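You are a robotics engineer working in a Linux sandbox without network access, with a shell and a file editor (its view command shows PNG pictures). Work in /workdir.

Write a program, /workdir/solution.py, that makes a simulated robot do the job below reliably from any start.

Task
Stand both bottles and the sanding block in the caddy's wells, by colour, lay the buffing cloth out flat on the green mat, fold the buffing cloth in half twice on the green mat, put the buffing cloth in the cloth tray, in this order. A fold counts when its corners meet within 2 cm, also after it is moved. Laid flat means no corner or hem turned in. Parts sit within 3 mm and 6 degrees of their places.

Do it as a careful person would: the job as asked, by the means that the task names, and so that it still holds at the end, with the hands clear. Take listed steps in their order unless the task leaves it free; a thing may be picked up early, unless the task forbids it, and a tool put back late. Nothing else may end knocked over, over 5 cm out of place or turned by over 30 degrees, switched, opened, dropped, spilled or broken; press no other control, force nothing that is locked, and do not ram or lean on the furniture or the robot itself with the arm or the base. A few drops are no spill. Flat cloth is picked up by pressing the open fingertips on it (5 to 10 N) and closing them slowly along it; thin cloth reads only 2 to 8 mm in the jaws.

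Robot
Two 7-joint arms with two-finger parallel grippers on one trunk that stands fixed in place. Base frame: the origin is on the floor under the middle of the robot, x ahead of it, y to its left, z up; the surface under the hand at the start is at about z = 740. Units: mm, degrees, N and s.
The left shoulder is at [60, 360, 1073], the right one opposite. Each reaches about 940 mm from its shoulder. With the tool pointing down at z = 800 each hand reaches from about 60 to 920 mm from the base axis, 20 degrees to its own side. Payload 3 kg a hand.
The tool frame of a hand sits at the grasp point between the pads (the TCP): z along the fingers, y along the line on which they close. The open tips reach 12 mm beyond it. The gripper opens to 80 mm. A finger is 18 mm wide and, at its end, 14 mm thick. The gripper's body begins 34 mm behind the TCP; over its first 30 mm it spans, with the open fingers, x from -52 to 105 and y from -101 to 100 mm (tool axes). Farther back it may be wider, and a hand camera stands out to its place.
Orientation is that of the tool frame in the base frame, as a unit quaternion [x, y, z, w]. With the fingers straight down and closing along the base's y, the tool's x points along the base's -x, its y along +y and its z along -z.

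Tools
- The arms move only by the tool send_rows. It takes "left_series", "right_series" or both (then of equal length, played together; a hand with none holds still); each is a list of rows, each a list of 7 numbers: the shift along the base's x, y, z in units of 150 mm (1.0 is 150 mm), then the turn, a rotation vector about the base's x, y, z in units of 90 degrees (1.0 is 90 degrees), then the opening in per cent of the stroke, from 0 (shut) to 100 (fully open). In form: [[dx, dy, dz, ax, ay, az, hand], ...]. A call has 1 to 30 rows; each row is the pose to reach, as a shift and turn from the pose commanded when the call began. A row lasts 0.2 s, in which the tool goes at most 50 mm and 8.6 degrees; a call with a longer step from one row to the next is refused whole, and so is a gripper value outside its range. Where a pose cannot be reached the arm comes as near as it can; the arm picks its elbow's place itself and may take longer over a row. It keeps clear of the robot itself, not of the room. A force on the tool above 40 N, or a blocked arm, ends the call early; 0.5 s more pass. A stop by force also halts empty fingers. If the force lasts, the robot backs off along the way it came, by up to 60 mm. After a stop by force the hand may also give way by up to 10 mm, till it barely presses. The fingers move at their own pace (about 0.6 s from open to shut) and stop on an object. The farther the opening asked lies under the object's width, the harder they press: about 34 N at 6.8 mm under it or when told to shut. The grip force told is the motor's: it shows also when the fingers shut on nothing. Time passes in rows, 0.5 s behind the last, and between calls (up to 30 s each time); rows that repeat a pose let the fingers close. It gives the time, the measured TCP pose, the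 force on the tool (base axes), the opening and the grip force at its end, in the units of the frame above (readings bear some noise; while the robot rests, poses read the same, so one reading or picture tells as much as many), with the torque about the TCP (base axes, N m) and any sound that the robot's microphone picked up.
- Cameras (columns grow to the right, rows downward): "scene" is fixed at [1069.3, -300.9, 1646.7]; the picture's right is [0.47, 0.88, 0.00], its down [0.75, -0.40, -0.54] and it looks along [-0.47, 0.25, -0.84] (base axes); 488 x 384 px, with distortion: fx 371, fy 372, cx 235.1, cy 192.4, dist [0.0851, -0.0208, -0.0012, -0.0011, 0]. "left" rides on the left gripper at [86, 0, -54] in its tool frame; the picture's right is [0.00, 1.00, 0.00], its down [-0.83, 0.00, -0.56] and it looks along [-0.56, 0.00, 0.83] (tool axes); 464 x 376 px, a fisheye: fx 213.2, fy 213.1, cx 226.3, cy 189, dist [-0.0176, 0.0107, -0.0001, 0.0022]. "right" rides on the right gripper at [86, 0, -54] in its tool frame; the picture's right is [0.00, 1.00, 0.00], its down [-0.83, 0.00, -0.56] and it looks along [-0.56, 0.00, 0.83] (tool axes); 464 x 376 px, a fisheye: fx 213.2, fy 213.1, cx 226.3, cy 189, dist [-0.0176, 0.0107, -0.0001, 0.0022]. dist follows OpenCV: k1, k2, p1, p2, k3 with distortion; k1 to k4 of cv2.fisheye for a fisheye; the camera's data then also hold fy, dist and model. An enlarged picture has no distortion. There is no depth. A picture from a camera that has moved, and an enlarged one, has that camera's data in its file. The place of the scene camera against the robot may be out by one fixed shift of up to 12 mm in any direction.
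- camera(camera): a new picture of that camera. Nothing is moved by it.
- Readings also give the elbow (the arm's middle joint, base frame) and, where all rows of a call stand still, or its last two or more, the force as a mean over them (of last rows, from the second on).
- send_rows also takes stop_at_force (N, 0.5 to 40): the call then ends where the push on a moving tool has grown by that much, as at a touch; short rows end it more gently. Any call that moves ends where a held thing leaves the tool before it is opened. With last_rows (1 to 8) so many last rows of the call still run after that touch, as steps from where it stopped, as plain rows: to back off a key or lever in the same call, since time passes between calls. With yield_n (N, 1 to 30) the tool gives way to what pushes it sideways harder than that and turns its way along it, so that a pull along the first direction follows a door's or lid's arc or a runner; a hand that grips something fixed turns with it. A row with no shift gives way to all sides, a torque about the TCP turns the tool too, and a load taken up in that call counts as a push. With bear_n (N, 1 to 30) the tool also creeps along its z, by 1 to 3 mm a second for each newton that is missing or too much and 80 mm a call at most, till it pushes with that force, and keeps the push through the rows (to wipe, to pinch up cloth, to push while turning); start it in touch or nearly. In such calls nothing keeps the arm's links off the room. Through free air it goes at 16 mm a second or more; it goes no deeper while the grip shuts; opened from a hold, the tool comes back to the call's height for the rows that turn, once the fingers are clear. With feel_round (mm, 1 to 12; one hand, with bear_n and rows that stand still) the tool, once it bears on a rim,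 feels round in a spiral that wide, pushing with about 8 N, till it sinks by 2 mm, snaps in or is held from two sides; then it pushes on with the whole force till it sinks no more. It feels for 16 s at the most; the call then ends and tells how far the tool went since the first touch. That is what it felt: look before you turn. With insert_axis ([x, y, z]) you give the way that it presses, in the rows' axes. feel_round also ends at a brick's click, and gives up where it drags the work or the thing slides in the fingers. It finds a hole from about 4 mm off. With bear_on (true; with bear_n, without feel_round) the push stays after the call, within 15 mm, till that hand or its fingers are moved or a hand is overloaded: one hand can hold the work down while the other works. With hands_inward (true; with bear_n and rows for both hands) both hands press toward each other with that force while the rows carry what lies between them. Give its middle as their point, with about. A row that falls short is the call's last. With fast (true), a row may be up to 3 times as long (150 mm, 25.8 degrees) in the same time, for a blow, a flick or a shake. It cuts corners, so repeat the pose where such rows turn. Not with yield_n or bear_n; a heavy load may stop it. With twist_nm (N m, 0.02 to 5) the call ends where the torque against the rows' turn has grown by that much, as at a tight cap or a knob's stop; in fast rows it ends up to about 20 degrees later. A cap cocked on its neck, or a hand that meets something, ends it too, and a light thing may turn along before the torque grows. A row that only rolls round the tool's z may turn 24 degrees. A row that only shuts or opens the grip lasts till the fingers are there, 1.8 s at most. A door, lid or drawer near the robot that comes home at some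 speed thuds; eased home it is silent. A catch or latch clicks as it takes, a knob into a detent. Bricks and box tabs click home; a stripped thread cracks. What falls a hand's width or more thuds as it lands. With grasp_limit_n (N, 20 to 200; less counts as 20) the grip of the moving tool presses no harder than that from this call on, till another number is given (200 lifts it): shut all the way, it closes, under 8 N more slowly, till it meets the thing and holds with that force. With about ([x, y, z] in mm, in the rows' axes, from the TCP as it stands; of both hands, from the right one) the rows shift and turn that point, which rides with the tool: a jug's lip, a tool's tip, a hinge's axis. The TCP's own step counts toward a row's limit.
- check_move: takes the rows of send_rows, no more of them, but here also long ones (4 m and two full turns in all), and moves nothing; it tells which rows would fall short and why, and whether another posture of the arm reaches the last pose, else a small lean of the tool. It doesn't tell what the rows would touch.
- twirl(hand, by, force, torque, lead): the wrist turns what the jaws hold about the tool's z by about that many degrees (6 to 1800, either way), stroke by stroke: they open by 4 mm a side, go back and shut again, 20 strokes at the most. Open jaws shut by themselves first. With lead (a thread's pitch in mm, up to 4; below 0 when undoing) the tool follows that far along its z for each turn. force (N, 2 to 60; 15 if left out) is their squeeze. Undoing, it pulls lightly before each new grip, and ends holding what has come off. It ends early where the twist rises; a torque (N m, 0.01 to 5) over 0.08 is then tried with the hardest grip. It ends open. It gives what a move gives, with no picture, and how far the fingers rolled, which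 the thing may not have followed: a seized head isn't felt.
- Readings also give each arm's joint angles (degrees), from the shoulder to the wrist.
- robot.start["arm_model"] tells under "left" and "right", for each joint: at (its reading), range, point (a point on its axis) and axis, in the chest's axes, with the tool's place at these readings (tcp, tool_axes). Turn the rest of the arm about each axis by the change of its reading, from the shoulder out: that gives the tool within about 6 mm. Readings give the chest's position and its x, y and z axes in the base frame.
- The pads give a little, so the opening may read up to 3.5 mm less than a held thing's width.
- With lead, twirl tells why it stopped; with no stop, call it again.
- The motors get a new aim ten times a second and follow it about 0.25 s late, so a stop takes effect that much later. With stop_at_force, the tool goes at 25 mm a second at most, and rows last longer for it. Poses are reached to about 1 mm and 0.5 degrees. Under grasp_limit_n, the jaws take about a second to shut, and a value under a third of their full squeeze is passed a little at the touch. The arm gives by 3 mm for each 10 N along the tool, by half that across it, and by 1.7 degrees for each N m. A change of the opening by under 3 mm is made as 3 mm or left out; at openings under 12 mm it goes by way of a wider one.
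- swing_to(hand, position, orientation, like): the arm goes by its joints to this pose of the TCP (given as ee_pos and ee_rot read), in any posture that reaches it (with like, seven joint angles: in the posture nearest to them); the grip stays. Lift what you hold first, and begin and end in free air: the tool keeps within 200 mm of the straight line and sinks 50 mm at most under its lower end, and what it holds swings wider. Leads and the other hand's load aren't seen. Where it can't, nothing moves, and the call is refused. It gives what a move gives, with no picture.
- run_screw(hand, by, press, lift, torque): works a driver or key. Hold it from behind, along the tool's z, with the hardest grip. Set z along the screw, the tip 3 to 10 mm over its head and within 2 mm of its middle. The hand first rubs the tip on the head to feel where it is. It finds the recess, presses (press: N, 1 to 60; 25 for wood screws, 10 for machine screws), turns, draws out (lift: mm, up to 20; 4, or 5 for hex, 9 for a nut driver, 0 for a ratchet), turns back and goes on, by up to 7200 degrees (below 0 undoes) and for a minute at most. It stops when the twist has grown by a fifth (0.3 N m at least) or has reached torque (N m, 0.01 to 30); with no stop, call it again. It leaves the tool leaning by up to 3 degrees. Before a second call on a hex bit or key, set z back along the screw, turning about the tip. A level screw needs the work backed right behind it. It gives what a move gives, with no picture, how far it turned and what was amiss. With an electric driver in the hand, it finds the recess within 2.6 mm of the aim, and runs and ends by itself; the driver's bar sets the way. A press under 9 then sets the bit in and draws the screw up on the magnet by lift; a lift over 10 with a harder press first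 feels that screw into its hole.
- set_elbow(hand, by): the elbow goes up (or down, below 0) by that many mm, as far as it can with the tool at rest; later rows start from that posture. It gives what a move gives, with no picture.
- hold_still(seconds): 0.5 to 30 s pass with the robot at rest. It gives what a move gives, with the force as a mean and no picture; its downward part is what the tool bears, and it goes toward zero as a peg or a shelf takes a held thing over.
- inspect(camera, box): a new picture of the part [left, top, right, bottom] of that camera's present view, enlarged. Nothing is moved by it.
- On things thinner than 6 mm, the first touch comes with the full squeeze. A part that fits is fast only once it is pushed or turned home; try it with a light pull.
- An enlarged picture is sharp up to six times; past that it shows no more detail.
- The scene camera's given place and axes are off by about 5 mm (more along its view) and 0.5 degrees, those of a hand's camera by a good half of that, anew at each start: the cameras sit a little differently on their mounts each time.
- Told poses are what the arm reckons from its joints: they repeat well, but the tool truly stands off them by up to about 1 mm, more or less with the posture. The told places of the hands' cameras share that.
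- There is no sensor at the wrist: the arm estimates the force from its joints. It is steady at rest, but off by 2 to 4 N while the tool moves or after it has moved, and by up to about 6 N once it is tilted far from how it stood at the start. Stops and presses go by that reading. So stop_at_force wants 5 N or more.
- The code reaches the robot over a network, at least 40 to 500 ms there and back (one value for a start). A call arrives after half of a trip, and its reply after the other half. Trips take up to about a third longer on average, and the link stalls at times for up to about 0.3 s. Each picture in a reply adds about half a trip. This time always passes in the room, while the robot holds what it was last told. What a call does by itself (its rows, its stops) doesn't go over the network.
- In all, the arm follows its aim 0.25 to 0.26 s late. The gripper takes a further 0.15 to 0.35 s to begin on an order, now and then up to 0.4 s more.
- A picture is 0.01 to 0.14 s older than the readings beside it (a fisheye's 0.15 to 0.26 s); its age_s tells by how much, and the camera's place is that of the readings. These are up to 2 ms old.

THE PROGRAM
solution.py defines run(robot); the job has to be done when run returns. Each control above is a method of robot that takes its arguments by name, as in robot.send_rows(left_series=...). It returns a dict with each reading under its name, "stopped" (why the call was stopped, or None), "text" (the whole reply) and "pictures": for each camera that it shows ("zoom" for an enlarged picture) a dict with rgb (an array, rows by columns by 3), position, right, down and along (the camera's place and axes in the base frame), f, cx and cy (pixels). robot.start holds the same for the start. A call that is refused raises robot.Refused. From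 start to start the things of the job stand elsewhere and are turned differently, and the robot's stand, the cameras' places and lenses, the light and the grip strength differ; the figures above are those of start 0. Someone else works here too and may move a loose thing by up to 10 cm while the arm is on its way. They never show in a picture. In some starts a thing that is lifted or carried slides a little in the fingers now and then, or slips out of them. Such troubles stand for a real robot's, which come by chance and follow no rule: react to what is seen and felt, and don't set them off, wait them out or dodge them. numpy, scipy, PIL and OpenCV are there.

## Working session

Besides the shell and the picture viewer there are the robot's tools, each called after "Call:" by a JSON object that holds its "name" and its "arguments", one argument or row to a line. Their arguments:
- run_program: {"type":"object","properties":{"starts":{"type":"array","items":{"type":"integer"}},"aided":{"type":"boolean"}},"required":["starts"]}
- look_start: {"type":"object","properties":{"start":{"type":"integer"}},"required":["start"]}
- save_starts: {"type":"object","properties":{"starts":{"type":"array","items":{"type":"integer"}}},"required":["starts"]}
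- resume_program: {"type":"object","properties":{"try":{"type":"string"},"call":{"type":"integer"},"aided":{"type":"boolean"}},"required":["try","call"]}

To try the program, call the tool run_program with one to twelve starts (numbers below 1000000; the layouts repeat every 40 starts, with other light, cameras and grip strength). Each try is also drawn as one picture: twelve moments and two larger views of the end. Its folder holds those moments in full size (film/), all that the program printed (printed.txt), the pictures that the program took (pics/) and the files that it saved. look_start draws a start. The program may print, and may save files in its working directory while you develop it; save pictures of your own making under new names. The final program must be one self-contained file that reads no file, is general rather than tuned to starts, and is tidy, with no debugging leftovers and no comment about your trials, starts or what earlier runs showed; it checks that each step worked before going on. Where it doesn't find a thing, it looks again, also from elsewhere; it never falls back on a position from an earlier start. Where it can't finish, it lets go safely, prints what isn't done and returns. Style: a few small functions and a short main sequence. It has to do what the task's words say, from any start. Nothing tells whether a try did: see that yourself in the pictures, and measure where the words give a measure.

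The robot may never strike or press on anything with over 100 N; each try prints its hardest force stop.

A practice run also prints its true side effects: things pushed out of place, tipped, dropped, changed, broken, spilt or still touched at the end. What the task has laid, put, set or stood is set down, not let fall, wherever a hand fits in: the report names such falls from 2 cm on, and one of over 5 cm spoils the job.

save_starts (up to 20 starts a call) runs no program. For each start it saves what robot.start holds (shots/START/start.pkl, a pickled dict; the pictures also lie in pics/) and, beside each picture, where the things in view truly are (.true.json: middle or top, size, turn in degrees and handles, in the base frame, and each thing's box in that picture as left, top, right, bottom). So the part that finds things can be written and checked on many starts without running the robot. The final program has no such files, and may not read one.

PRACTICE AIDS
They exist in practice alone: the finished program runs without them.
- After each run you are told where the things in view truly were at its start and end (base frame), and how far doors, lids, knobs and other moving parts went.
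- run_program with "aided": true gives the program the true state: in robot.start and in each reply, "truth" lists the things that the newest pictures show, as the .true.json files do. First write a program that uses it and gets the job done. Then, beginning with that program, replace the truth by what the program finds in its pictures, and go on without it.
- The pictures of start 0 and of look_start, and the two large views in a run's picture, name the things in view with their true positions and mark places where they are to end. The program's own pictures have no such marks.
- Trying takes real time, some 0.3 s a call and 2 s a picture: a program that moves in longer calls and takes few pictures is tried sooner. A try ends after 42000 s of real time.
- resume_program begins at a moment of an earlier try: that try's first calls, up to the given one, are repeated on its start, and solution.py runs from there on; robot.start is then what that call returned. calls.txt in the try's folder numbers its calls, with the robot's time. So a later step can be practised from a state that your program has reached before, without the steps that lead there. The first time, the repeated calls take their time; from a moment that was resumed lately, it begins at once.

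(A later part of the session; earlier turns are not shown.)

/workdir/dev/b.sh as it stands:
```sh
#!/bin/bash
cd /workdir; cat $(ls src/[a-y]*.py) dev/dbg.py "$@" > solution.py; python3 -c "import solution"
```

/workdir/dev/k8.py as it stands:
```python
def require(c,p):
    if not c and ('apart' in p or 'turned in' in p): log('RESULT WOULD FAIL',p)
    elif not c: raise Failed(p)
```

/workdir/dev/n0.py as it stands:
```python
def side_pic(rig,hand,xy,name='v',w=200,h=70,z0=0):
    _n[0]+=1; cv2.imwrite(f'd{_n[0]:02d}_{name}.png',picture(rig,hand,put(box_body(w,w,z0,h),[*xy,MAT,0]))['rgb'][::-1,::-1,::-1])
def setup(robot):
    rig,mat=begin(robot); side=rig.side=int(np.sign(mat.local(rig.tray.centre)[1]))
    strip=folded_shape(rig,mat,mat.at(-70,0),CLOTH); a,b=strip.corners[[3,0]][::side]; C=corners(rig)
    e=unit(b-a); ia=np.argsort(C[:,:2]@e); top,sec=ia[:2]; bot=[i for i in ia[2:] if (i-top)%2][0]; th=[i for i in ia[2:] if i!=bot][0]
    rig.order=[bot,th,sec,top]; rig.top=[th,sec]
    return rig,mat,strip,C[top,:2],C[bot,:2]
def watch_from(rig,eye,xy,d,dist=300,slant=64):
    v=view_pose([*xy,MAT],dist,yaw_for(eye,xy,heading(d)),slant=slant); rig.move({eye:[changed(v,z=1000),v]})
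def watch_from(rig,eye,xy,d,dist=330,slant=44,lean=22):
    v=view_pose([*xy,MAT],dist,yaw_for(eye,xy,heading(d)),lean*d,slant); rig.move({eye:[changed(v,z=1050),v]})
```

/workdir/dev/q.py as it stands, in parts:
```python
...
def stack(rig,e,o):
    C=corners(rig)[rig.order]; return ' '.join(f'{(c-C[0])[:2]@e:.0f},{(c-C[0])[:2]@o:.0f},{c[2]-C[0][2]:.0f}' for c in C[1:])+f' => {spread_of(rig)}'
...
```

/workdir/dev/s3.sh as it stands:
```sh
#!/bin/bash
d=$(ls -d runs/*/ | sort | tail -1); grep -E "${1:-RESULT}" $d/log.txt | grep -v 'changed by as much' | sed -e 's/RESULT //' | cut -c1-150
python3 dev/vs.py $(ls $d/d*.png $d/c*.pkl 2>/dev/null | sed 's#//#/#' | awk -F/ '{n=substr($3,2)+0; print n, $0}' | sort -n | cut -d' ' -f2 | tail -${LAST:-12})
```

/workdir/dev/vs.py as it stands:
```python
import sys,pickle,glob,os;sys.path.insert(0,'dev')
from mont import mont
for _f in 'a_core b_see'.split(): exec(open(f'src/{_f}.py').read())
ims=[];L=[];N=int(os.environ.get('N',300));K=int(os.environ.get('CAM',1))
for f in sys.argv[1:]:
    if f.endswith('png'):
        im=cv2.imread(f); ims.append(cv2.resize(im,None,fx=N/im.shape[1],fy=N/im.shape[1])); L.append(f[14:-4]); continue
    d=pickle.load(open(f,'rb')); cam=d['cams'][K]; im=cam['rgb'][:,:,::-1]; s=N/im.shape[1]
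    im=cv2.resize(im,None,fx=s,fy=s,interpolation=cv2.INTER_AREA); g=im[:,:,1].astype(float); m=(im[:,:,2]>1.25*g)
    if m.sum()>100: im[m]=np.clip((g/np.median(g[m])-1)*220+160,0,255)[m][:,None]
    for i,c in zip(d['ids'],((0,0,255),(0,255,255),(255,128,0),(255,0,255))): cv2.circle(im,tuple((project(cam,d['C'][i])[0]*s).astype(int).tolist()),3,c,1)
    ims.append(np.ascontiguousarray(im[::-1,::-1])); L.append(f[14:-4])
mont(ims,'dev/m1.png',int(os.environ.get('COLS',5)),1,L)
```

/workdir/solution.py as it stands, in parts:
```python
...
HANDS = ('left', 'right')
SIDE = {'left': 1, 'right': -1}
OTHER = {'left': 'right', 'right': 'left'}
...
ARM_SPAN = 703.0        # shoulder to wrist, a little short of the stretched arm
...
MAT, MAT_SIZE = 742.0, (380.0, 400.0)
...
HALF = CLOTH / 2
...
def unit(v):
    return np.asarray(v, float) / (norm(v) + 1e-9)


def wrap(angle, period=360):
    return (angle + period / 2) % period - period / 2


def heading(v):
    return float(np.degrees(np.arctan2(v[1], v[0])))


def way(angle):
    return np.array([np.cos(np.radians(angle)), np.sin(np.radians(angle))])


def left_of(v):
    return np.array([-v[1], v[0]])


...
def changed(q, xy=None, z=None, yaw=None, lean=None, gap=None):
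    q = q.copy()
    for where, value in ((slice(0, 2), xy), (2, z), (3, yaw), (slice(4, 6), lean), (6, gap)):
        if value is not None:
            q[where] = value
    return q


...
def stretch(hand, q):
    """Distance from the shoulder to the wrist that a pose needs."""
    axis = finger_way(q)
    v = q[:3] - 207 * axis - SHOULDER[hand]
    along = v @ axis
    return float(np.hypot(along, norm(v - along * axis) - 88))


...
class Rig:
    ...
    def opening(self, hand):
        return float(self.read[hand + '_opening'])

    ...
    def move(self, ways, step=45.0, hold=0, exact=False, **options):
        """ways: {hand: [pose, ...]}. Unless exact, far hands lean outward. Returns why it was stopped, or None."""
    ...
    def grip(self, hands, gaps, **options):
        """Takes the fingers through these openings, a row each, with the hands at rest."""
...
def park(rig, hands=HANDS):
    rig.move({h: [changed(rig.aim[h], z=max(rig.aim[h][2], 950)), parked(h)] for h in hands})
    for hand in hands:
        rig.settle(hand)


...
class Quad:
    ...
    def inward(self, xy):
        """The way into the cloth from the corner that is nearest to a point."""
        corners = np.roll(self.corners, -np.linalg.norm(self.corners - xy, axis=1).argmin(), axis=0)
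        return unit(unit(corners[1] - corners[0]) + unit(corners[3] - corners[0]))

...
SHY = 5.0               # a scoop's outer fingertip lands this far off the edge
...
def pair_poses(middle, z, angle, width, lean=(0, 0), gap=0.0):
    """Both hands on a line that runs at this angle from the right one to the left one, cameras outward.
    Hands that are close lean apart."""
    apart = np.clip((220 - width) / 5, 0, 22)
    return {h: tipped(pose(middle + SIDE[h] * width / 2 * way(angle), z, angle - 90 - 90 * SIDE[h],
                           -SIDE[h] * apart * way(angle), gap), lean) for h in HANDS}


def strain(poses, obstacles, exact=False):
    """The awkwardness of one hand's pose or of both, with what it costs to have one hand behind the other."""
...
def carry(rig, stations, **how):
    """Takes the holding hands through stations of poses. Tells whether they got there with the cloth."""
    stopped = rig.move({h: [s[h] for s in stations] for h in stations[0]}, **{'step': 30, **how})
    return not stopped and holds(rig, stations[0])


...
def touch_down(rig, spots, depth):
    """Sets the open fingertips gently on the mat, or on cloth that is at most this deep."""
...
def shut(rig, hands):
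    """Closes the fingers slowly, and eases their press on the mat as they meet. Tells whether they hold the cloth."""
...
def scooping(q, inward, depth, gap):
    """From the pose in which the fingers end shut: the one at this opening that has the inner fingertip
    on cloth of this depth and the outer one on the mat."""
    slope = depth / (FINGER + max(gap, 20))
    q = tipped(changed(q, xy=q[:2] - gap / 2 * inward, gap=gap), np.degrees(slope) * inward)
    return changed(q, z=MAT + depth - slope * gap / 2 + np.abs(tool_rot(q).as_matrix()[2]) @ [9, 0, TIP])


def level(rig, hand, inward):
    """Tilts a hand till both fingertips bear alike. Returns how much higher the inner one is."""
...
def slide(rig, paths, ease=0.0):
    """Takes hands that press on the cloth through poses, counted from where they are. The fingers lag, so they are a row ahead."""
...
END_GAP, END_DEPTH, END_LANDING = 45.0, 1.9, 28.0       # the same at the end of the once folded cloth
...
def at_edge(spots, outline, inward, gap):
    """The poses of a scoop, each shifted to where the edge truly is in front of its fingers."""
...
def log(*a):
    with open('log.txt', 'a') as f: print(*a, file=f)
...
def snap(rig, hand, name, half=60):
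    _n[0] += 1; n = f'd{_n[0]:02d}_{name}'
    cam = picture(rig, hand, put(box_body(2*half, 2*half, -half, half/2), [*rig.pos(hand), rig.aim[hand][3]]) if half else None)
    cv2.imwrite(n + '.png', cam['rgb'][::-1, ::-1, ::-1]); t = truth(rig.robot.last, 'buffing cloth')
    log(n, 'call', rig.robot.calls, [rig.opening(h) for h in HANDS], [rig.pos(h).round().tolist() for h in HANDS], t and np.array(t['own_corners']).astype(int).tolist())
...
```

```bash
cd /workdir; cat src/f_spread.py src/c2_parts.py
```

```text
# ---------------------------------------------------------------- spreading the cloth

TIP_GAP = 56.0          # opening for a pinch at a point of the outline
HEM_GAP, HEM_DEPTH = 38.0, 1.3      # scoop at a hem
END = 16                # from a corner to the middle of a scoop, along the hem
SPARE = 42              # the same for a whole hem: a grip would leave the corners curled
WIDTH = CLOTH - 2 * SPARE


class Hem:
    """A straight stretch of the outline that begins at a corner, with the two points at which it would be lifted.
    The side runs anticlockwise if sense is 1."""

    def __init__(self, side, sense, length, whole, cost):
        self.holds = a, b = side[[SPARE, length - SPARE] if whole else [END, length - (END if length > 110 else 8)]]
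        self.tip, self.whole, self.cost, self.spots = side[0], whole, cost, None
        self.middle, self.width, self.inward = (a + b) / 2, norm(b - a), sense * left_of(unit(b - a))
        self.angle = 90 + wrap(heading(b - a) - 90, 180)
        self.facing = np.sign(-self.inward @ left_of(way(self.angle)))


def likely_hems(view, quad):
    """The sides of a cloth that is nearly open; else the straight edges that cast little shadow, unlike folds."""
    if quad.matches(CLOTH - 6, CLOTH - 6, 32):
        for i in range(4):
            a, b = quad.corners[i - 1], quad.corners[i]
            length = int(norm(b - a))
            side = view.outline[np.linalg.norm(np.linspace(a, b, length)[:, None] - view.outline, axis=2).argmin(1)]
            yield Hem(side, 1, length, True, 60 + 2 * (CLOTH - length + norm(side[0] - a) + norm(side[-1] - b)))
    for corner, k in itertools.product(view.corners, (0, 1)):
        side = corner.sides[k]
        far = min(view.corners, key=lambda c: norm(c.tip - side[:int(CLOTH)][-1]))
        span = norm(far.tip - corner.tip)
        bulge = np.abs((side[:int(span) + 1] - corner.tip) @ left_of(unit(far.tip - corner.tip))).max()
        whole = CLOTH - 24 < span < CLOTH + 12 and bulge < 16
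        length = int(span) if whole else min(corner.lengths[k], int(CLOTH))
        light = corner.lights[k][8:max(length - 15, 25)].mean()
        if length >= 100 and light > 0.885 and (corner.doubt < 60 or length > 200):
            cost = 0.6 * (CLOTH - length) + 1500 * max(0, 0.95 - light) + corner.doubt + (far.doubt if whole else 80)
            yield Hem(side, 1 - 2 * k, length, whole, cost)


def step_cost(mat, points):
    """What it costs to have fingertips slide where they could catch the mat's edge."""
    return np.interp(mat.inset(points), (-60, -42, 12, 28), (0, 40, 40, 0)).sum()


def hem_grasp(mat, obstacles, middle, inward, width):
    """The cost and the poses, if there are any, of a scoop with both hands at a hem; they tilt along it where that helps."""
    angle, best = 90 + wrap(heading(inward), 180), (200, None)
    for tilt in (0, 7, -7, 16, -16, 26, -26):
        if best[0] > 25 + abs(tilt):
            spots = pair_poses(middle + (HEM_GAP - SHY) * inward, MAT + 15, angle, width, tilt * way(angle))
            cost = max(strain({h: scooping(q, inward, HEM_DEPTH, gap) for h, q in spots.items()}, obstacles, True)
                       for gap in (HEM_GAP, 0))
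            best = (cost + abs(tilt), spots) if cost < min(130, best[0] - abs(tilt)) else best
    return best[0] + step_cost(mat, [middle + s * width / 2 * way(angle) for s in (1, -1)]), best[1]


def hem_options(mat, view, obstacles):
    for hem in likely_hems(view, Quad(view.outline)):
        cost, hem.spots = hem_grasp(mat, obstacles, hem.middle, hem.inward, hem.width)
        if hem.spots:
            yield cost + hem.cost, hem


def trail_stations(centre, lead, angle, drag, width):
    """Lays a cloth that hangs by its hem, from the lower edge on. Dragging that edge unrolls what is tucked under it."""
    return [pair_poses(centre + run * lead, MAT + z, angle, width) for run, z in
            ((-150 - drag, 320), (-150 - drag, 285), (-125 - drag, 255), (112, 22))]


def overhang(mat, centre, angle, size):
    """How far a rectangle of cloth would stick out over the mat's edge; below zero it lies within."""
    return -mat.inset(put(box_body(*size, 0, 0), [*centre, 0, angle])[:, :2]).min()


def easiest_lay(lays, width, obstacles):
    return min(((cost + sum(strain(s, obstacles) for s in trail_stations(*lay, width)[::3]), lay) for cost, lay in lays), key=first)


def next_hem_cost(mat, obstacles, centre, out):
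    """How hard it would be to take the hem on one side of a cloth that lies open round a point."""
    aside = np.abs(mat.local(put(box_body(CLOTH, CLOTH, 0, 0), [*centre, 0, heading(out)])[:, :2])[:, 1]).max()
    return (1.5 * hem_grasp(mat, obstacles, centre + (HALF + 10) * out, -out, WIDTH)[0] + max(0, aside - 200)
            + 0.1 * norm(centre - mat.centre))


def square_lays(mat, hem):
    """Ways to lay the cloth out on the mat by a whole hem, the same side up."""
    for angle, u, v, drag in itertools.product(mat.angle + np.arange(30, 151, 15), (0, -15, -30), (-35, 0, 35), (10, 35, 70)):
        if 40 < angle < 140:
            cost = np.interp(overhang(mat, mat.at(u, v), angle, (CLOTH, CLOTH)), (-40, -10, 10, 100), (0, 25, 130, 300))
            yield cost + 0.5 * (70 - drag), (mat.at(u, v), hem.facing * left_of(way(angle)), angle, drag)


def turning_lays(mat, obstacles):
    """Ways to lay the cloth by a whole hem so that the opposite hem can be taken next."""
    for angle, u, v in itertools.product(mat.angle + np.array([75, 90, 105]), (0, -15, -110, -140), (-50, -25, 0, 25, 50)):
        yield next_hem_cost(mat, obstacles, mat.at(u, v), way(angle + 90)), (mat.at(u, v), way(angle - 90), angle, 70)


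def slanting_lays(mat, obstacles, hem):
    """Ways to lay the cloth by part of a hem so that the held corner's other hem, which hangs straight, can be taken next."""
    for angle, u, v in itertools.product((38, 52, 128, 142), (0, -50, -100, -140), (-40, 0, 40)):
        out = way(angle) * np.sign((hem.holds[0] - hem.middle) @ way(hem.angle))
        cost = next_hem_cost(mat, obstacles, mat.at(u, v), out)
        for side in (1, -1):
            yield cost + 40 * (side != hem.facing), (mat.at(u, v) + (HALF - norm(hem.tip - hem.middle)) * out, side * left_of(way(angle)), angle, 25)


def trail_by_hem(rig, hem, centre, lead, angle, drag):
    """Scoops up a hem at two points, lifts the cloth clear and lays it down again."""
    lift = [pair_poses(hem.middle + 60 * hem.inward, MAT + 150, hem.angle, hem.width),
            *swing(hem.middle + 90 * hem.inward, hem.angle, centre - (150 + drag) * lead, angle, MAT + 320, hem.width)]
    return (scoop_old(rig, hem.spots, hem.inward, HEM_DEPTH, HEM_GAP) and carry(rig, lift, step=35, hold=5)
            and carry(rig, trail_stations(centre, lead, angle, drag, hem.width)[1:]))


def lane_cost(mat, obstacles, centre, angle):
    """How hard it would be to take the hems that may show once the cloth is drawn out along a line."""
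    cost = 2 * max(0, np.abs(mat.local([centre + s * 200 * way(angle) for s in (1, -1)])[:, 1]).max() - 185)
    cost += 4 * max(0, 125 - np.linalg.norm(obstacles - [*(centre + 180 * way(angle)), MAT + 90], axis=1).min())
    for side, (run, slant, length, chance) in itertools.product((1, -1), ((-190, 45, 130, 0.4), (190, 165, CLOTH, 0.2))):
        along = way(angle + side * slant)
        middle = centre + run * way(angle) + length / 2 * along
        cost += chance * hem_grasp(mat, obstacles, middle, side * np.sign(run) * left_of(along), min(length - 2 * END, WIDTH))[0]
    return cost + 0.1 * norm(centre - mat.centre)


def tip_options(mat, view, obstacles, lane, variant):
    """Ways to lift the cloth by one point of its outline and to draw it along a lane, so that its farthest corner
    trails behind. The variants differ in how it is pinched and how it is turned as it hangs."""
    lead = way(lane[1])
    start = lane[0] - 210 * lead
    for c, hand, flip in itertools.product(view.corners, HANDS, (0, 180)):
        turn = flip + 90 * (variant % 2)
        xy = c.tip + (np.clip(20 / np.tan(np.radians(c.sharpness / 2)), 20, 35) if variant % 2 else 22) * c.inward
        yaw = yaw_for(hand, xy, heading(c.inward) + turn)
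        cost, spot = min(((awkwardness(hand, q, obstacles) + norm(q[4:6]), q) for q in
                          (resting(pose(xy, 0, yaw, tilt * way(yaw), TIP_GAP), MAT) for tilt in (0, 20, -20))), key=first)
        top = pose(start, MAT + 440, yaw_for(hand, lane[0], heading(-lead) + turn + 55 * (variant // 2 % 3)), gap=0)
        path = [changed(spot, xy=xy + 60 * c.inward, z=MAT + 260, gap=0), top, changed(top, z=top[2] - 45),
                changed(top, xy=start + 50 * lead, z=top[2] - 85), changed(top, xy=start + 390 * lead, z=MAT + 35)]
        cost += sum(strain({hand: q}, obstacles) + max(0, -SIDE[hand] * q[1] - 100) for q in path[1::3]) + step_cost(mat, [xy])
        yield cost - norm(c.tip - view.centre) + max(0, c.sharpness - 90) - 300 * np.mean(c.light), (hand, spot, path)


def trail_by_tip(rig, hand, spot, path):
    stations = [{hand: q} for q in path]
    return pinch(rig, {hand: spot}, 10) and carry(rig, stations[:2], step=45, hold=5) and carry(rig, stations[2:])


def lies_flat(mat, view):
    on_mat = np.mean(mat.inset(view.plan.points[view.mask.ravel(), :2]) > 0)
    return Quad(view.outline).matches(CLOTH, CLOTH, 14) and min(on_mat, view.area / CLOTH ** 2) > 0.965


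def flaws(view, quad):
    """The blunt corners and rolled hems of an open cloth: a point of the edge and the way inward for each."""
    found = [(c, quad.inward(c)) for c in quad.corners if np.linalg.norm(view.outline - c, axis=1).min() > 8]
    curls = view.curls()
    for i in np.argsort(-curls)[:np.sum(curls > 0.2)]:
        middle = min(quad.middles, key=lambda m: norm(m - view.outline[i]))
        inward = unit(quad.centre - middle)
        edge = middle + np.clip((view.outline[i] - middle) @ left_of(inward), 26 - HALF, HALF - 26) * left_of(inward)
        if all(norm(edge - other) > 60 for other, _ in found):
            found.append((edge, inward))
    return found[:4]


def smooth_out(rig, mat, tray, view):
    """Smooths the edges of a cloth that is nearly flat. Returns a new view of it."""
    for again in (False, True):
        quad = Quad(view.outline)
        dbg_smooth(rig, view, quad)
        if not (quad.matches(CLOTH - 6, CLOTH - 6, 32) and flaws(view, quad)) or again and lies_flat(mat, view):
            break
        for edge, inward in flaws(view, quad):
            smooth(rig, edge, inward, HEM_DEPTH)
        view = find_cloth(rig, mat, tray)
        dbg(rig, 'topc', view)
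    return view


def spread_cloth(rig, mat, tray, corner=None):
    """Lifts and lays the cloth till it lies flat on the mat. A folded cloth is first taken at its open corner.
    Returns its sides."""
    obstacles = rig.obstacles
    lanes = sorted(((mat.at(u, v), mat.angle + turn) for u in (0, -60, -120, -170) for v in (-50, 0, 50)
                    for turn in range(-90, 91, 30)), key=lambda lane: lane_cost(mat, obstacles, *lane))
    missed, by_tip, by_hem, by_whole = [], 0, 0 if corner is None else 9, 0

    def penalty(xy):
        return 170 * sum(norm(xy[:2] - m[:2]) < 45 for m in missed) + (0 if corner is None or by_tip else 9 * norm(xy[:2] - corner))

    for attempt in range(45):
        view = find_cloth(rig, mat, tray)
        dbg(rig, 'top', view)
        view = smooth_out(rig, mat, tray, view)
        if lies_flat(mat, view):
            return Quad(view.outline)
        cost, hem = min(((c + penalty(h.middle), h) for c, h in hem_options(mat, view, obstacles)), key=first, default=(np.inf, None))
        by_hem += 1
        if cost > 330 + 5 * attempt or by_hem > (8 if view.area > 0.8 * CLOTH ** 2 else 3):
            lane = lanes[by_tip % 3]
            hand, spot, path = min(tip_options(mat, view, obstacles, lane, by_tip), key=lambda o: o[0] + penalty(o[1][1]))[1]
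            log('  -> tip', '.', mat.local(lane[0]).round(), round(lane[1] - mat.angle))
            done, place, by_tip, by_hem, by_whole = trail_by_tip(rig, hand, spot, path), spot, by_tip + 1, 0, 0
        else:
            by_whole = (by_whole + 1) % 4 if hem.whole else 0
            lays = turning_lays(mat, obstacles) if by_whole else slanting_lays(mat, obstacles, hem)
            if by_whole % 2:
                lays = itertools.chain(square_lays(mat, hem), ((c + (600 if hem.facing > 0 else 80), lay) for c, lay in lays))
            c2, lay = easiest_lay(lays, hem.width, obstacles)
            log('  ->', ('slant', 'SQUARE', 'turn', 'SQUARE')[by_whole], f'{cost:.0f}w{hem.width:.0f}', hem.middle.round(), round(hem.angle), round(c2), mat.local(lay[0]).round(), round(heading(lay[1])), round(lay[2]), lay[3])
            done, place = trail_by_hem(rig, hem, *lay), hem.middle
        held = [rig.pos(h)[:2] for h in HANDS if rig.aim[h][6] < 1]
        if done:
            let_go(rig, [h for h in HANDS if rig.aim[h][6] < 1])
        missed = (held if by_hem == 0 and by_tip % 4 != 1 else []) if done else missed + [place]
        put_down(rig, mat)
    raise Failed('the cloth does not lie flat')


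# ---------------------------------------------------------------- filling the caddy

PLAY = 22.0             # by which the open fingers are wider than a part
SLIDE = 21.0            # room under a carried part, which may slide in the fingers


def holding(hand, shape, place, yaw, tilt, depth):
    """The pose that holds a part at a place; the fingers tilt about the line on which they close."""
    width = shape.size[1 if shape.round or abs(wrap(yaw - place[3], 180)) < 45 else 0]
    return pose(place, place[2] + shape.top - depth, yaw_for(hand, place, yaw), tilt * way(yaw), width + PLAY)


def easiest(hand, poses, obstacles):
    return min(((awkwardness(hand, q, obstacles), q) for q in poses), key=lambda e: e[0])


def best_grasp(hand, part, seat, obstacles):
    """The cost and the two poses of the best way to take a part and to seat it."""
    shape, options = part.shape, []
    grips = [(range(0, 360, 15), d) for d in (28, 21)] if shape.round else [((0, 180), 9), ((90, 270), 9)]
    for tilt in (0, -12, 12, -24, 24, -36, 36, -45, -54):
        if options and min(o[0] for o in options) < abs(tilt) / 3:
            break
        for rank, (turns, depth) in enumerate(grips):
            (to_take, take), (to_give, give) = (
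                easiest(hand, [holding(hand, shape, p, p[3] + turn, tilt, depth) for turn in turns], obstacles)
                for p in (part.place, seat))
            options.append((to_take + to_give + abs(tilt) / 3 + 8 * rank, take, give))
    return min(options, key=lambda o: o[0])


def surroundings(part, parts, caddy, clutter, seated=()):
    """Points over all that stands round a part, with some of the others thought of as seated."""
    others = [p for p in parts if p is not part]
    return np.vstack([clutter] + [put(p.sleeve[1::2], caddy) for p in others]
                     + [put(p.shape.skin, p.seat(caddy) if p in seated else p.place) for p in others])


def next_part(hand, parts, loose, caddy, clutter):
    """Picks the order that leaves the hand most room. Returns its first part with its cost and poses."""
    orders = [[(p, frozenset(order[:i])) for i, p in enumerate(order)] for order in itertools.permutations(loose)]
    plans = {(p, done): best_grasp(hand, p, p.seat(caddy), surroundings(p, parts, caddy, clutter, done))
             for p, done in set(itertools.chain(*orders))}
    order = min(orders, key=lambda steps: sum(plans[s][0] for s in steps))
    log('order', [(s[0].name, round(plans[s][0])) for s in order])
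    return (order[0][0], *plans[order[0]])


def grips(rig, hand, q):
    """Whether the fingers press on a thing as wide as the one that a pose was made for."""
    return abs(rig.opening(hand) + 1 - (q[6] - PLAY)) < 5 and rig.read[hand + '_gripper_force'] > 8


def take_part(rig, hand, part, q):
    """Hovers over a part, makes sure that it is still there, and grips it."""
    rig.move({hand: [changed(q, z=BENCH + 290), changed(q, z=BENCH + 180)]})
    if not rig.move({hand: [changed(q, z=BENCH + part.shape.top + 28)]}, hold=2, exact=True, stop_at_force=12):
        cam = picture(rig, hand)
        score, place = fit_part(cam, colour_mask(cam['rgb'], part.colour), part.shape, part.place)
        turn = 0 if part.shape.round else place[3] - part.place[3]
        log('hover', part.name, (place - part.place).round(1), round(score, 2), q.round())
        dbg_pic(rig, 'hover')
        q = changed(q, xy=put(q[:3] - part.place[:3], [*place[:3], turn])[:2], yaw=q[3] + turn,
                    lean=q[4:6] @ way(q[3]) * way(q[3] + turn))
        if (score > 0.5 and norm(place[:2] - part.place[:2]) < 14
                and not rig.move({hand: [q]}, step=20, exact=True, stop_at_force=10)):
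            rig.grip([hand], [q[6] - PLAY + 4, 0, 0])
            log('grip', rig.opening(hand), rig.read[hand + '_gripper_force'], rig.pos(hand))
            if grips(rig, hand, q):
                return True
            rig.grip([hand], [q[6]])
    rig.rise(hand, BENCH + 180)
    return False


def carry_way(shape, start, goal, vias, obstacles):
    """Poses that carry an upright part by way of some points, no higher than what is in the way calls for."""
    corners = np.array([start[:2], *vias, goal[:2]])
    run = np.r_[0, np.cumsum(np.linalg.norm(np.diff(corners, axis=0), axis=1))]
    tilt, foot = goal[4:6] @ way(goal[3]), min(start[2], goal[2])
    path, lifts, berth = [], [], np.linalg.norm(shape.body[:, :2], axis=1).max() + 12
    for t in np.linspace(0, 1, 3 + int(max(abs(goal[3] - start[3]) / 7, run[-1] / 22))):
        yaw = start[3] + t * (goal[3] - start[3])
        q = pose([np.interp(t * run[-1], run, c) for c in corners.T], foot, yaw, tilt * way(yaw), 0)
        lift = max([BENCH, *obstacles[np.linalg.norm(obstacles[:, :2] - q[:2], axis=1) < berth, 2]]) - BENCH + SLIDE
        while lift < 130 and clearance(changed(q, z=foot + lift, gap=goal[6] - PLAY), obstacles) < 9:
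            lift += 12
        path.append(q)
        lifts.append(min(lift, 150))
    lifts[0], lifts[-1] = max(lifts[0], start[2] - foot), max(lifts[-1], WELL_RIM - BENCH + SLIDE)
    return [changed(q, z=foot + lift) for q, lift in zip(path, ndimage.maximum_filter1d(lifts, 3))]


def lower_part(rig, hand, goal):
    """Lowers the held part till it stands, feeling for the hole if it meets a rim. Tells whether it went down."""
    def height():
        return rig.pos(hand)[2] - goal[2]

    if rig.move({hand: [changed(goal, z=goal[2] + 20 + SLIDE, gap=0)]}, step=20, exact=True) or not grips(rig, hand, goal):
        return False
    rig.move({hand: [changed(goal, z=goal[2] - 2, gap=0)]}, step=5, exact=True, stop_at_force=8)
    log('seat', (rig.pos(hand) - goal[:3]).round(1), rig.read[hand + '_ft_force'])
    for _ in range(2):
        if 3 < height() < 19 and grips(rig, hand, goal):
            rig.move({hand: [changed(rig.measured(hand, 0), z=goal[2] - 1)]}, step=3, exact=True, stop_at_force=10)
            log('pushed', (rig.pos(hand) - goal[:3]).round(1))
    if 13 < height() < 26 and grips(rig, hand, goal):
        rig.grip([hand], [0] * 3, bear_n=10, feel_round=6, insert_axis=[0, 0, -1])
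        log('felt', (rig.pos(hand) - goal[:3]).round(1))
    return height() <= 13


def release_part(rig, hand, q):
    rig.grip([hand], [min(max(rig.opening(hand), q[6] - PLAY - 3) + 16, 80)])
    rig.rise(hand, max(rig.pos(hand)[2], BENCH + 170))


def seat_part(rig, hand, part, take, give, beside, obstacles):
    """Takes a part into its well from the side. One that has slid in the fingers or will not go in is stood back on the bench."""
    if not take_part(rig, hand, part, take):
        return
    start, gate = rig.aim[hand], give[:2] + 75 * beside
    detour = 90 * left_of(unit(gate - start[:2]))
    path = min((carry_way(part.shape, start, give, vias, obstacles) for vias in
                ([], [gate], *([(start[:2] + gate) / 2 + k * detour, gate] for k in (-1, 1)))),
               key=lambda poses: sum(q[2] - start[2] + 10 for q in poses))
    stopped = rig.move({hand: path}, step=28, exact=True)
    log('carried', [int(q[2] - start[2]) for q in path], rig.opening(hand))
    if (stopped or not grips(rig, hand, give) or not lower_part(rig, hand, give)) and rig.opening(hand) > 15:
        reached = np.argmin([norm(q[:2] - rig.pos(hand)[:2]) for q in path])
        rig.move({hand: [changed(q, z=q[2] + SLIDE) for q in path[reached::-1]]}, step=28, exact=True)
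        rig.move({hand: [start]}, step=5, exact=True, stop_at_force=8)
    part.dropped |= not grips(rig, hand, give)
    release_part(rig, hand, give)


def stand_up(rig, hand, part, obstacles):
    """Takes a fallen part near its top, turns it upright and sets it down."""
    shape, place = part.shape, part.place
    reach = shape.size[0] / 2 - 9
    xy, low, high = place[:2] + reach * way(place[3]), max(shape.top / 2, shape.top - 9 - 20 * (len(shape.pieces) > 1)), shape.size[0] - 9
    spots = [xy] + [xy + 60 * way(a) for a in range(0, 360, 60)]
    options = []
    for flip, tilt in itertools.product((1, -1), (10, 20, 28, 36, 45)):
        yaw, gap = place[3] + 90 - 90 * flip, shape.size[1] + PLAY
        after = flip * min(90 - tilt, 62 if high < 50 else 80)
        take = pose(xy, BENCH + low, yaw_for(hand, xy, yaw), -flip * tilt * way(yaw), gap)
        cost, give = easiest(hand, [pose(s, BENCH + high + 1, yaw_for(hand, s, a), after * way(a), gap)
                                    for s in spots if np.linalg.norm(obstacles[:, :2] - s, axis=1).min() > 55 or s is xy
                                    for a in heading(flip * outward(hand, s)) + np.arange(-60, 61, 20)], obstacles)
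        options.append((cost + awkwardness(hand, take, obstacles) + 0.3 * abs(after) + 90 - tilt - abs(after), take, give))
    cost, take, give = min(options, key=lambda o: o[0])
    log('stand up', round(cost), take.round(), give.round())
    if cost < 300 and take_part(rig, hand, part, take):
        take = rig.aim[hand]
        tilts = np.linspace(take[4:6] @ way(take[3]), give[4:6] @ way(give[3]), 20)
        path = [changed(q, z=BENCH + 210, lean=t * way(q[3]), gap=0) for q, t in zip(np.linspace(take, give, 20), tilts)]
        if not rig.move({hand: path + [changed(give, z=give[2] + 70, gap=0)]}, exact=True):
            rig.move({hand: [changed(give, z=give[2] - 3, gap=0)]}, step=5, exact=True, stop_at_force=6)
        log('stood', rig.pos(hand) - give[:3])
        release_part(rig, hand, give)


def fill_caddy(rig, mat, tray):
    """Stands the three parts in their wells. Returns points all over the filled caddy."""
    side = -np.sign(mat.local(tray.centre)[1])
    hand, around = 'left' if side > 0 else 'right', mat.at(0, side * 310)
    parts = make_parts()
    loose, misses, calibrated = parts, 0, False
    for attempt in range(16):
        cam = look_over_parts(rig, hand, around, misses)
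        dbg_pic(rig, 'wide')
        caddy = spot_caddy(cam, parts, around)
        misses += 1
        if misses > 7:
            break
        if caddy is None:
            continue
        around = (mat.at(0, side * 330) + caddy[:2]) / 2
        if not calibrated:
            calibrated = calibrate(rig, hand, parts, caddy)
            cam = remounted(cam, rig.mount[hand])
        caddy, loose = check_caddy(rig, hand, parts, caddy)
        sleeves = np.vstack([put(p.sleeve[1::2], caddy) for p in parts])
        if not loose:
            return np.vstack([put(p.shape.skin, p.place) for p in parts] + [sleeves])
        if not all(spot_part(cam, p, caddy) for p in loose):
            continue
        misses, clutter = 0, spot_clutter(cam, caddy, mat)
        if parts[0] in loose and parts[0].dropped:
            find_block_top(rig, hand, parts[0])
        rig.settle(hand, ELBOW_IN)
        fallen, upright = ([p for p in loose if p.shape.fallen == state] for state in (True, False))
        part, cost, take, give = next_part(hand, parts, upright, caddy, clutter) if upright else [np.inf] * 4
        if fallen and cost > 100:
            part = fallen[attempt % len(fallen)]
        obstacles = np.vstack([surroundings(part, parts, caddy, clutter), sleeves])
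        if part.shape.fallen:
            stand_up(rig, hand, part, obstacles)
        else:
            seat_part(rig, hand, part, take, give, side * mat.axes[1], obstacles)
    raise Failed('not in the caddy: ' + ', '.join(p.name for p in loose))
```

View /workdir/start0/pics/000_scene.png

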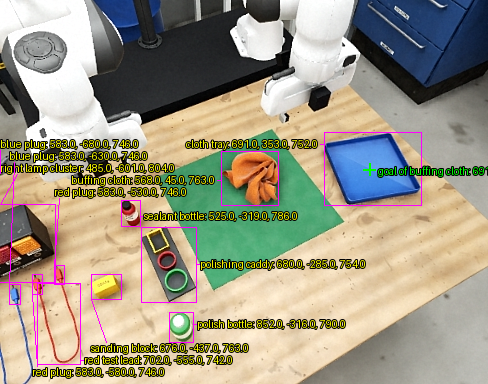

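```bash
cd /workdir; cat > dev/n3.py <<'EOF'
END_INSET,END_WIDTH=28,100
PIN=28; PATH=((105,88),(HALF,108),(200,96),(255,54)); TILT=(0,0,10,20)
def reaching_pair(middle, z, angle, lean=np.zeros(2)):
    for tilt in range(0, 31, 2):
        poses = pair_poses(middle, z, angle, END_WIDTH, tilt * np.sign(way(angle)[0]) * way(angle) + lean)
        if all(stretch(h, q) < ARM_SPAN for h, q in poses.items()): break
    lift = max(0, 9 - min(map(body_height, poses.values())))
    return {h: changed(q, z=z + lift) for h, q in poses.items()}
def run(robot):
    rig,mat,strip,a,b=setup(robot); inward=unit(b-a); across=-left_of(inward)*np.sign(inward[1])
    start=a+(END_INSET+END_WIDTH/2)*across; opts=[]
    for nr in HANDS:
        angle=90+wrap(heading(-SIDE[nr]*across)-90)
        spots=pair_poses(start+(END_GAP-SHY)*inward,MAT+17,angle,END_WIDTH)
        path=[reaching_pair(start+r*inward-4*across,MAT+z,angle,-t*inward) for (r,z),t in zip(PATH,TILT)]
        opts.append((strain(spots,rig.obstacles,True)+strain(path[-1],rig.obstacles,True),nr,spots,path))
    cost,nr,spots,path=min(opts,key=first); far=OTHER[nr]; log('RESULT',nr,round(cost))
    S=lambda n:log('RESULT',n,rig.opening(nr),rig.opening(far),stack(rig,inward,-across))
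    spots=at_edge(spots,strip.outline,inward,END_GAP); spots[nr][:2]-=(END_GAP-SHY-PIN)*inward
    touch_down(rig,{h:scooping(q,inward,END_DEPTH,END_GAP) for h,q in spots.items()},3)
    depths={h:level(rig,h,inward) for h in spots}; snap(rig,nr,'down',45); S('down')
    def close(h):
        slide(rig,{h:[scooping(spots[h],inward,depths[h],g) for g in np.linspace(END_GAP,12,11)]},1.5); shut(rig,[h])
    close(far); snap(rig,nr,'far',45); S('far')
    rig.move({far:[changed(spots[far],xy=spots[far][:2]+10*inward-10*across,z=MAT+55)]},step=10,exact=True); snap(rig,nr,'lifted',45); S('lifted')
    close(nr); snap(rig,nr,'shut',45); S('shut')
    for p in path:
        carry(rig,[p],step=18,exact=True)
    snap(rig,nr,'up',60); S('up'); rig.grip(HANDS,[16,30]); snap(rig,nr,'open',60); S('open')
    rig.move({h:[changed(q,xy=q[:2]+30*inward,z=q[2]+up,gap=30) for up in (5,90)] for h,q in path[-1].items()},step=10)
    park(rig,[far]); watch_from(rig,nr,b-70*inward+30*across,unit(across-0.5*inward),330)
    side_pic(rig,nr,b-75*inward+60*across,'rel',140,30); S('rel')
EOF
dev/b.sh dev/q.py dev/k8.py dev/n0.py dev/n3.py; grep -n -A42 'def reaching_pair' runs/153_start0/solution.py | head -120; grep -n -A22 'def place_for_folds' runs/153_start0/solution.py
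```

```text
1621:def reaching_pair(middle, z, angle):
1622-    """Both hands one behind the other, tilted as far as the farther one needs it and lifted clear of the bench."""
1623-    for tilt in range(0, 31, 2):
1624-        poses = pair_poses(middle, z, angle, END_WIDTH, tilt * np.sign(way(angle)[0]) * way(angle))
1625-        if all(stretch(h, q) < ARM_SPAN for h, q in poses.items()):
1626-            break
1627-    lift = max(0, 9 - min(map(body_height, poses.values())))
1628-    return {h: changed(q, z=z + lift) for h, q in poses.items()}
1629-
1630-
1631-def end_over_end(obstacles, a, b):
1632-    """The cost, the poses to scoop and those to carry for the easiest way to lay corner a of the once folded cloth
1633-    onto corner b. Its open side runs between them and faces the robot."""
1634-    options, inward = [], unit(b - a)
1635-    across = -left_of(inward) * np.sign(inward[1])
1636-    start = a + (END_INSET + END_WIDTH / 2) * across
1637-    for hand, tilt in itertools.product(HANDS, (0, 7)):
1638-        angle = 90 + wrap(heading(-SIDE[hand] * across) - 90)
1639-        spots = pair_poses(start + (END_GAP - SHY) * inward, MAT + 17, angle, END_WIDTH, tilt * across)
1640-        path = [reaching_pair(start + run * inward + END_SKEW * run / 250 * across, MAT + z, angle)
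1641-                for run, z in ((68, 50), (105, 86), (HALF, 100), (195, 88), (norm(b - a) - END_LANDING, 34))]
1642-        cost = (strain({h: scooping(q, inward, END_DEPTH, END_GAP) for h, q in spots.items()}, obstacles, True)
1643-                + strain(path[-1], obstacles, True) + tilt)
1644-        options.append((cost, spots, path))
1645-    return min(options, key=first)
1646-
1647-
1648-def place_for_folds(mat, obstacles, side):
1649-    """Where the open side of the once folded cloth is best laid, for its end on this side to be folded over:
1650-    its middle and its angle."""
1651-    def cost(start, angle):
1652-        end = side * HALF * way(angle)
1653-        return (sum(end_over_end(obstacles, start + error + end, start + error - end)[0] for error in ((8, -15), (8, 15)))
1654-                + strain(zigzag(start, angle, [(210, 130)])[0], obstacles)
1655-                + 6 * max(0, 20 + overhang(mat, start + HALF / 2 * way(angle - 90), angle, (CLOTH, HALF))))
1656-
1657-    return min(((mat.at(u + 2.4 * abs(turn), v), mat.angle + 90 + side * turn)
1658-                for u in (-168, -181) for v in range(-40, 41, 16) for turn in range(0, 25, 6)), key=lambda place: cost(*place))
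1659-
1660-
1661-def lay_half_over(rig, mat, sheet, start, angle):
1662-    """Lifts the flat cloth by its near hem, lays half of it away from the robot and the other half back on top,
1663-    onto the lower corners as they are seen. Returns those corners."""
1648:def place_for_folds(mat, obstacles, side):
1649-    """Where the open side of the once folded cloth is best laid, for its end on this side to be folded over:
1650-    its middle and its angle."""
1651-    def cost(start, angle):
1652-        end = side * HALF * way(angle)
1653-        return (sum(end_over_end(obstacles, start + error + end, start + error - end)[0] for error in ((8, -15), (8, 15)))
1654-                + strain(zigzag(start, angle, [(210, 130)])[0], obstacles)
1655-                + 6 * max(0, 20 + overhang(mat, start + HALF / 2 * way(angle - 90), angle, (CLOTH, HALF))))
1656-
1657-    return min(((mat.at(u + 2.4 * abs(turn), v), mat.angle + 90 + side * turn)
1658-                for u in (-168, -181) for v in range(-40, 41, 16) for turn in range(0, 25, 6)), key=lambda place: cost(*place))
1659-
1660-
1661-def lay_half_over(rig, mat, sheet, start, angle):
1662-    """Lifts the flat cloth by its near hem, lays half of it away from the robot and the other half back on top,
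1663-    onto the lower corners as they are seen. Returns those corners."""
1664-    (_, spots), middle = min(((hem_grasp(mat, rig.obstacles, m, unit(sheet.centre - m), WIDTH), m) for m in sheet.middles
1665-                              if m[0] < sheet.centre[0] - 60), key=lambda o: o[0][0])
1666-    inward = unit(sheet.centre - middle)
1667-    facing = heading(inward) + 90
1668-    lift = zigzag(middle, facing, [(60, 150)]) + swing(middle + 90 * inward, facing, start - 66 * way(angle - 90), angle, MAT + 315, WIDTH)
1669-    require(spots and scoop(rig, at_edge(spots, sheet.outline, inward, FOLD_GAP), inward, HEM_DEPTH, FOLD_GAP) and carry(rig, lift, hold=5)
1670-            and carry(rig, zigzag(start, angle, ((-66, 270), (210, 130), (170, 108), (120, 78))), step=22, hold=1), 'the first fold was not made')
```

Call:
{"name": "resume_program", "arguments": {
  "try": "156_start0",
  "call": 220,
  "aided": true
}}

```text
start 0: the program ran to its end; ended at 580 s after 40 calls; force stops 0; side effects: none; picture: runs/162_start0/film.png
truly, at the start (base frame, mm): polish bottle middle [852.0, -316.0, 790.0], turned -155.0 degrees; sealant bottle middle [525.0, -319.0, 786.0], turned 58.0 degrees; sanding block middle [676.0, -437.0, 763.0], turned -91.0 degrees; buffing cloth middle [568.0, 45.0, 763.0], its own corners [[608.0, -19.0, 743.0], [663.0, 52.0, 767.0], [519.0, 28.0, 743.0], [504.0, -41.0, 753.0]], 22% lying open; green mat top [609.0, -15.0, 742.0], turned 90.0 degrees; cloth tray top [691.0, 353.0, 744.0], turned 73.0 degrees; polishing caddy middle [680.0, -285.0, 754.0], turned -180.0 degrees; red plug middle [583.0, -530.0, 746.0], turned 90.0 degrees; right lamp cluster middle [485.0, -601.0, 804.0], turned 90.0 degrees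; red plug middle [583.0, -580.0, 746.0], turned 90.0 degrees; red test lead middle [702.0, -555.0, 742.0]; cloth tray middle [691.0, 353.0, 752.0], turned 73.0 degrees; blue plug middle [583.0, -630.0, 746.0], turned 90.0 degrees; blue plug middle [583.0, -680.0, 746.0], turned 90.0 degrees
truly, at the end (base frame, mm): polish bottle middle [742.0, -285.0, 798.0], turned -51.0 degrees; sealant bottle middle [684.0, -285.0, 794.0], turned 30.0 degrees; sanding block middle [623.0, -286.0, 771.0], turned 1.0 degrees; buffing cloth middle [524.0, -84.0, 748.0], its own corners [[455.0, -161.0, 743.0], [463.0, -148.0, 746.0], [455.0, -147.0, 746.0], [450.0, -149.0, 751.0]], 27% lying open; green mat top [609.0, -15.0, 742.0], turned 90.0 degrees; cloth tray top [691.0, 353.0, 744.0], turned 73.0 degrees; polishing caddy middle [680.0, -285.0, 754.0], turned -180.0 degrees; right lamp cluster middle [485.0, -601.0, 804.0], turned 90.0 degrees
```

```bash
cd /workdir; N=380 COLS=4 dev/s3.sh 'RESULT|STOP|depth'
```

```text
shape [152. 302.] 6 4 call 7
left 97
down 44.5 44.8 2,-7,5 -284,-4,4 -288,0,6 => (290, 290)
far 44.5 2.5 -0,-11,5 -284,-3,3 -289,0,5 => (289, 289)
lifted 44.8 2.5 -0,-11,5 -287,-9,4 -289,-2,6 => (289, 289)
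shut 2.5 2.5 -0,-11,6 -275,-28,14 -276,-18,13 => (277, 277)
up 2.3 2.5 1,-11,6 -32,-23,52 -32,-13,52 => (39, 65)
open 30.2 30.4 1,-9,3 -18,-8,45 -19,-2,40 => (21, 49)
rel 79.6 78.5 1,-8,0 14,-0,-3 2,5,5 => (15, 16)
```

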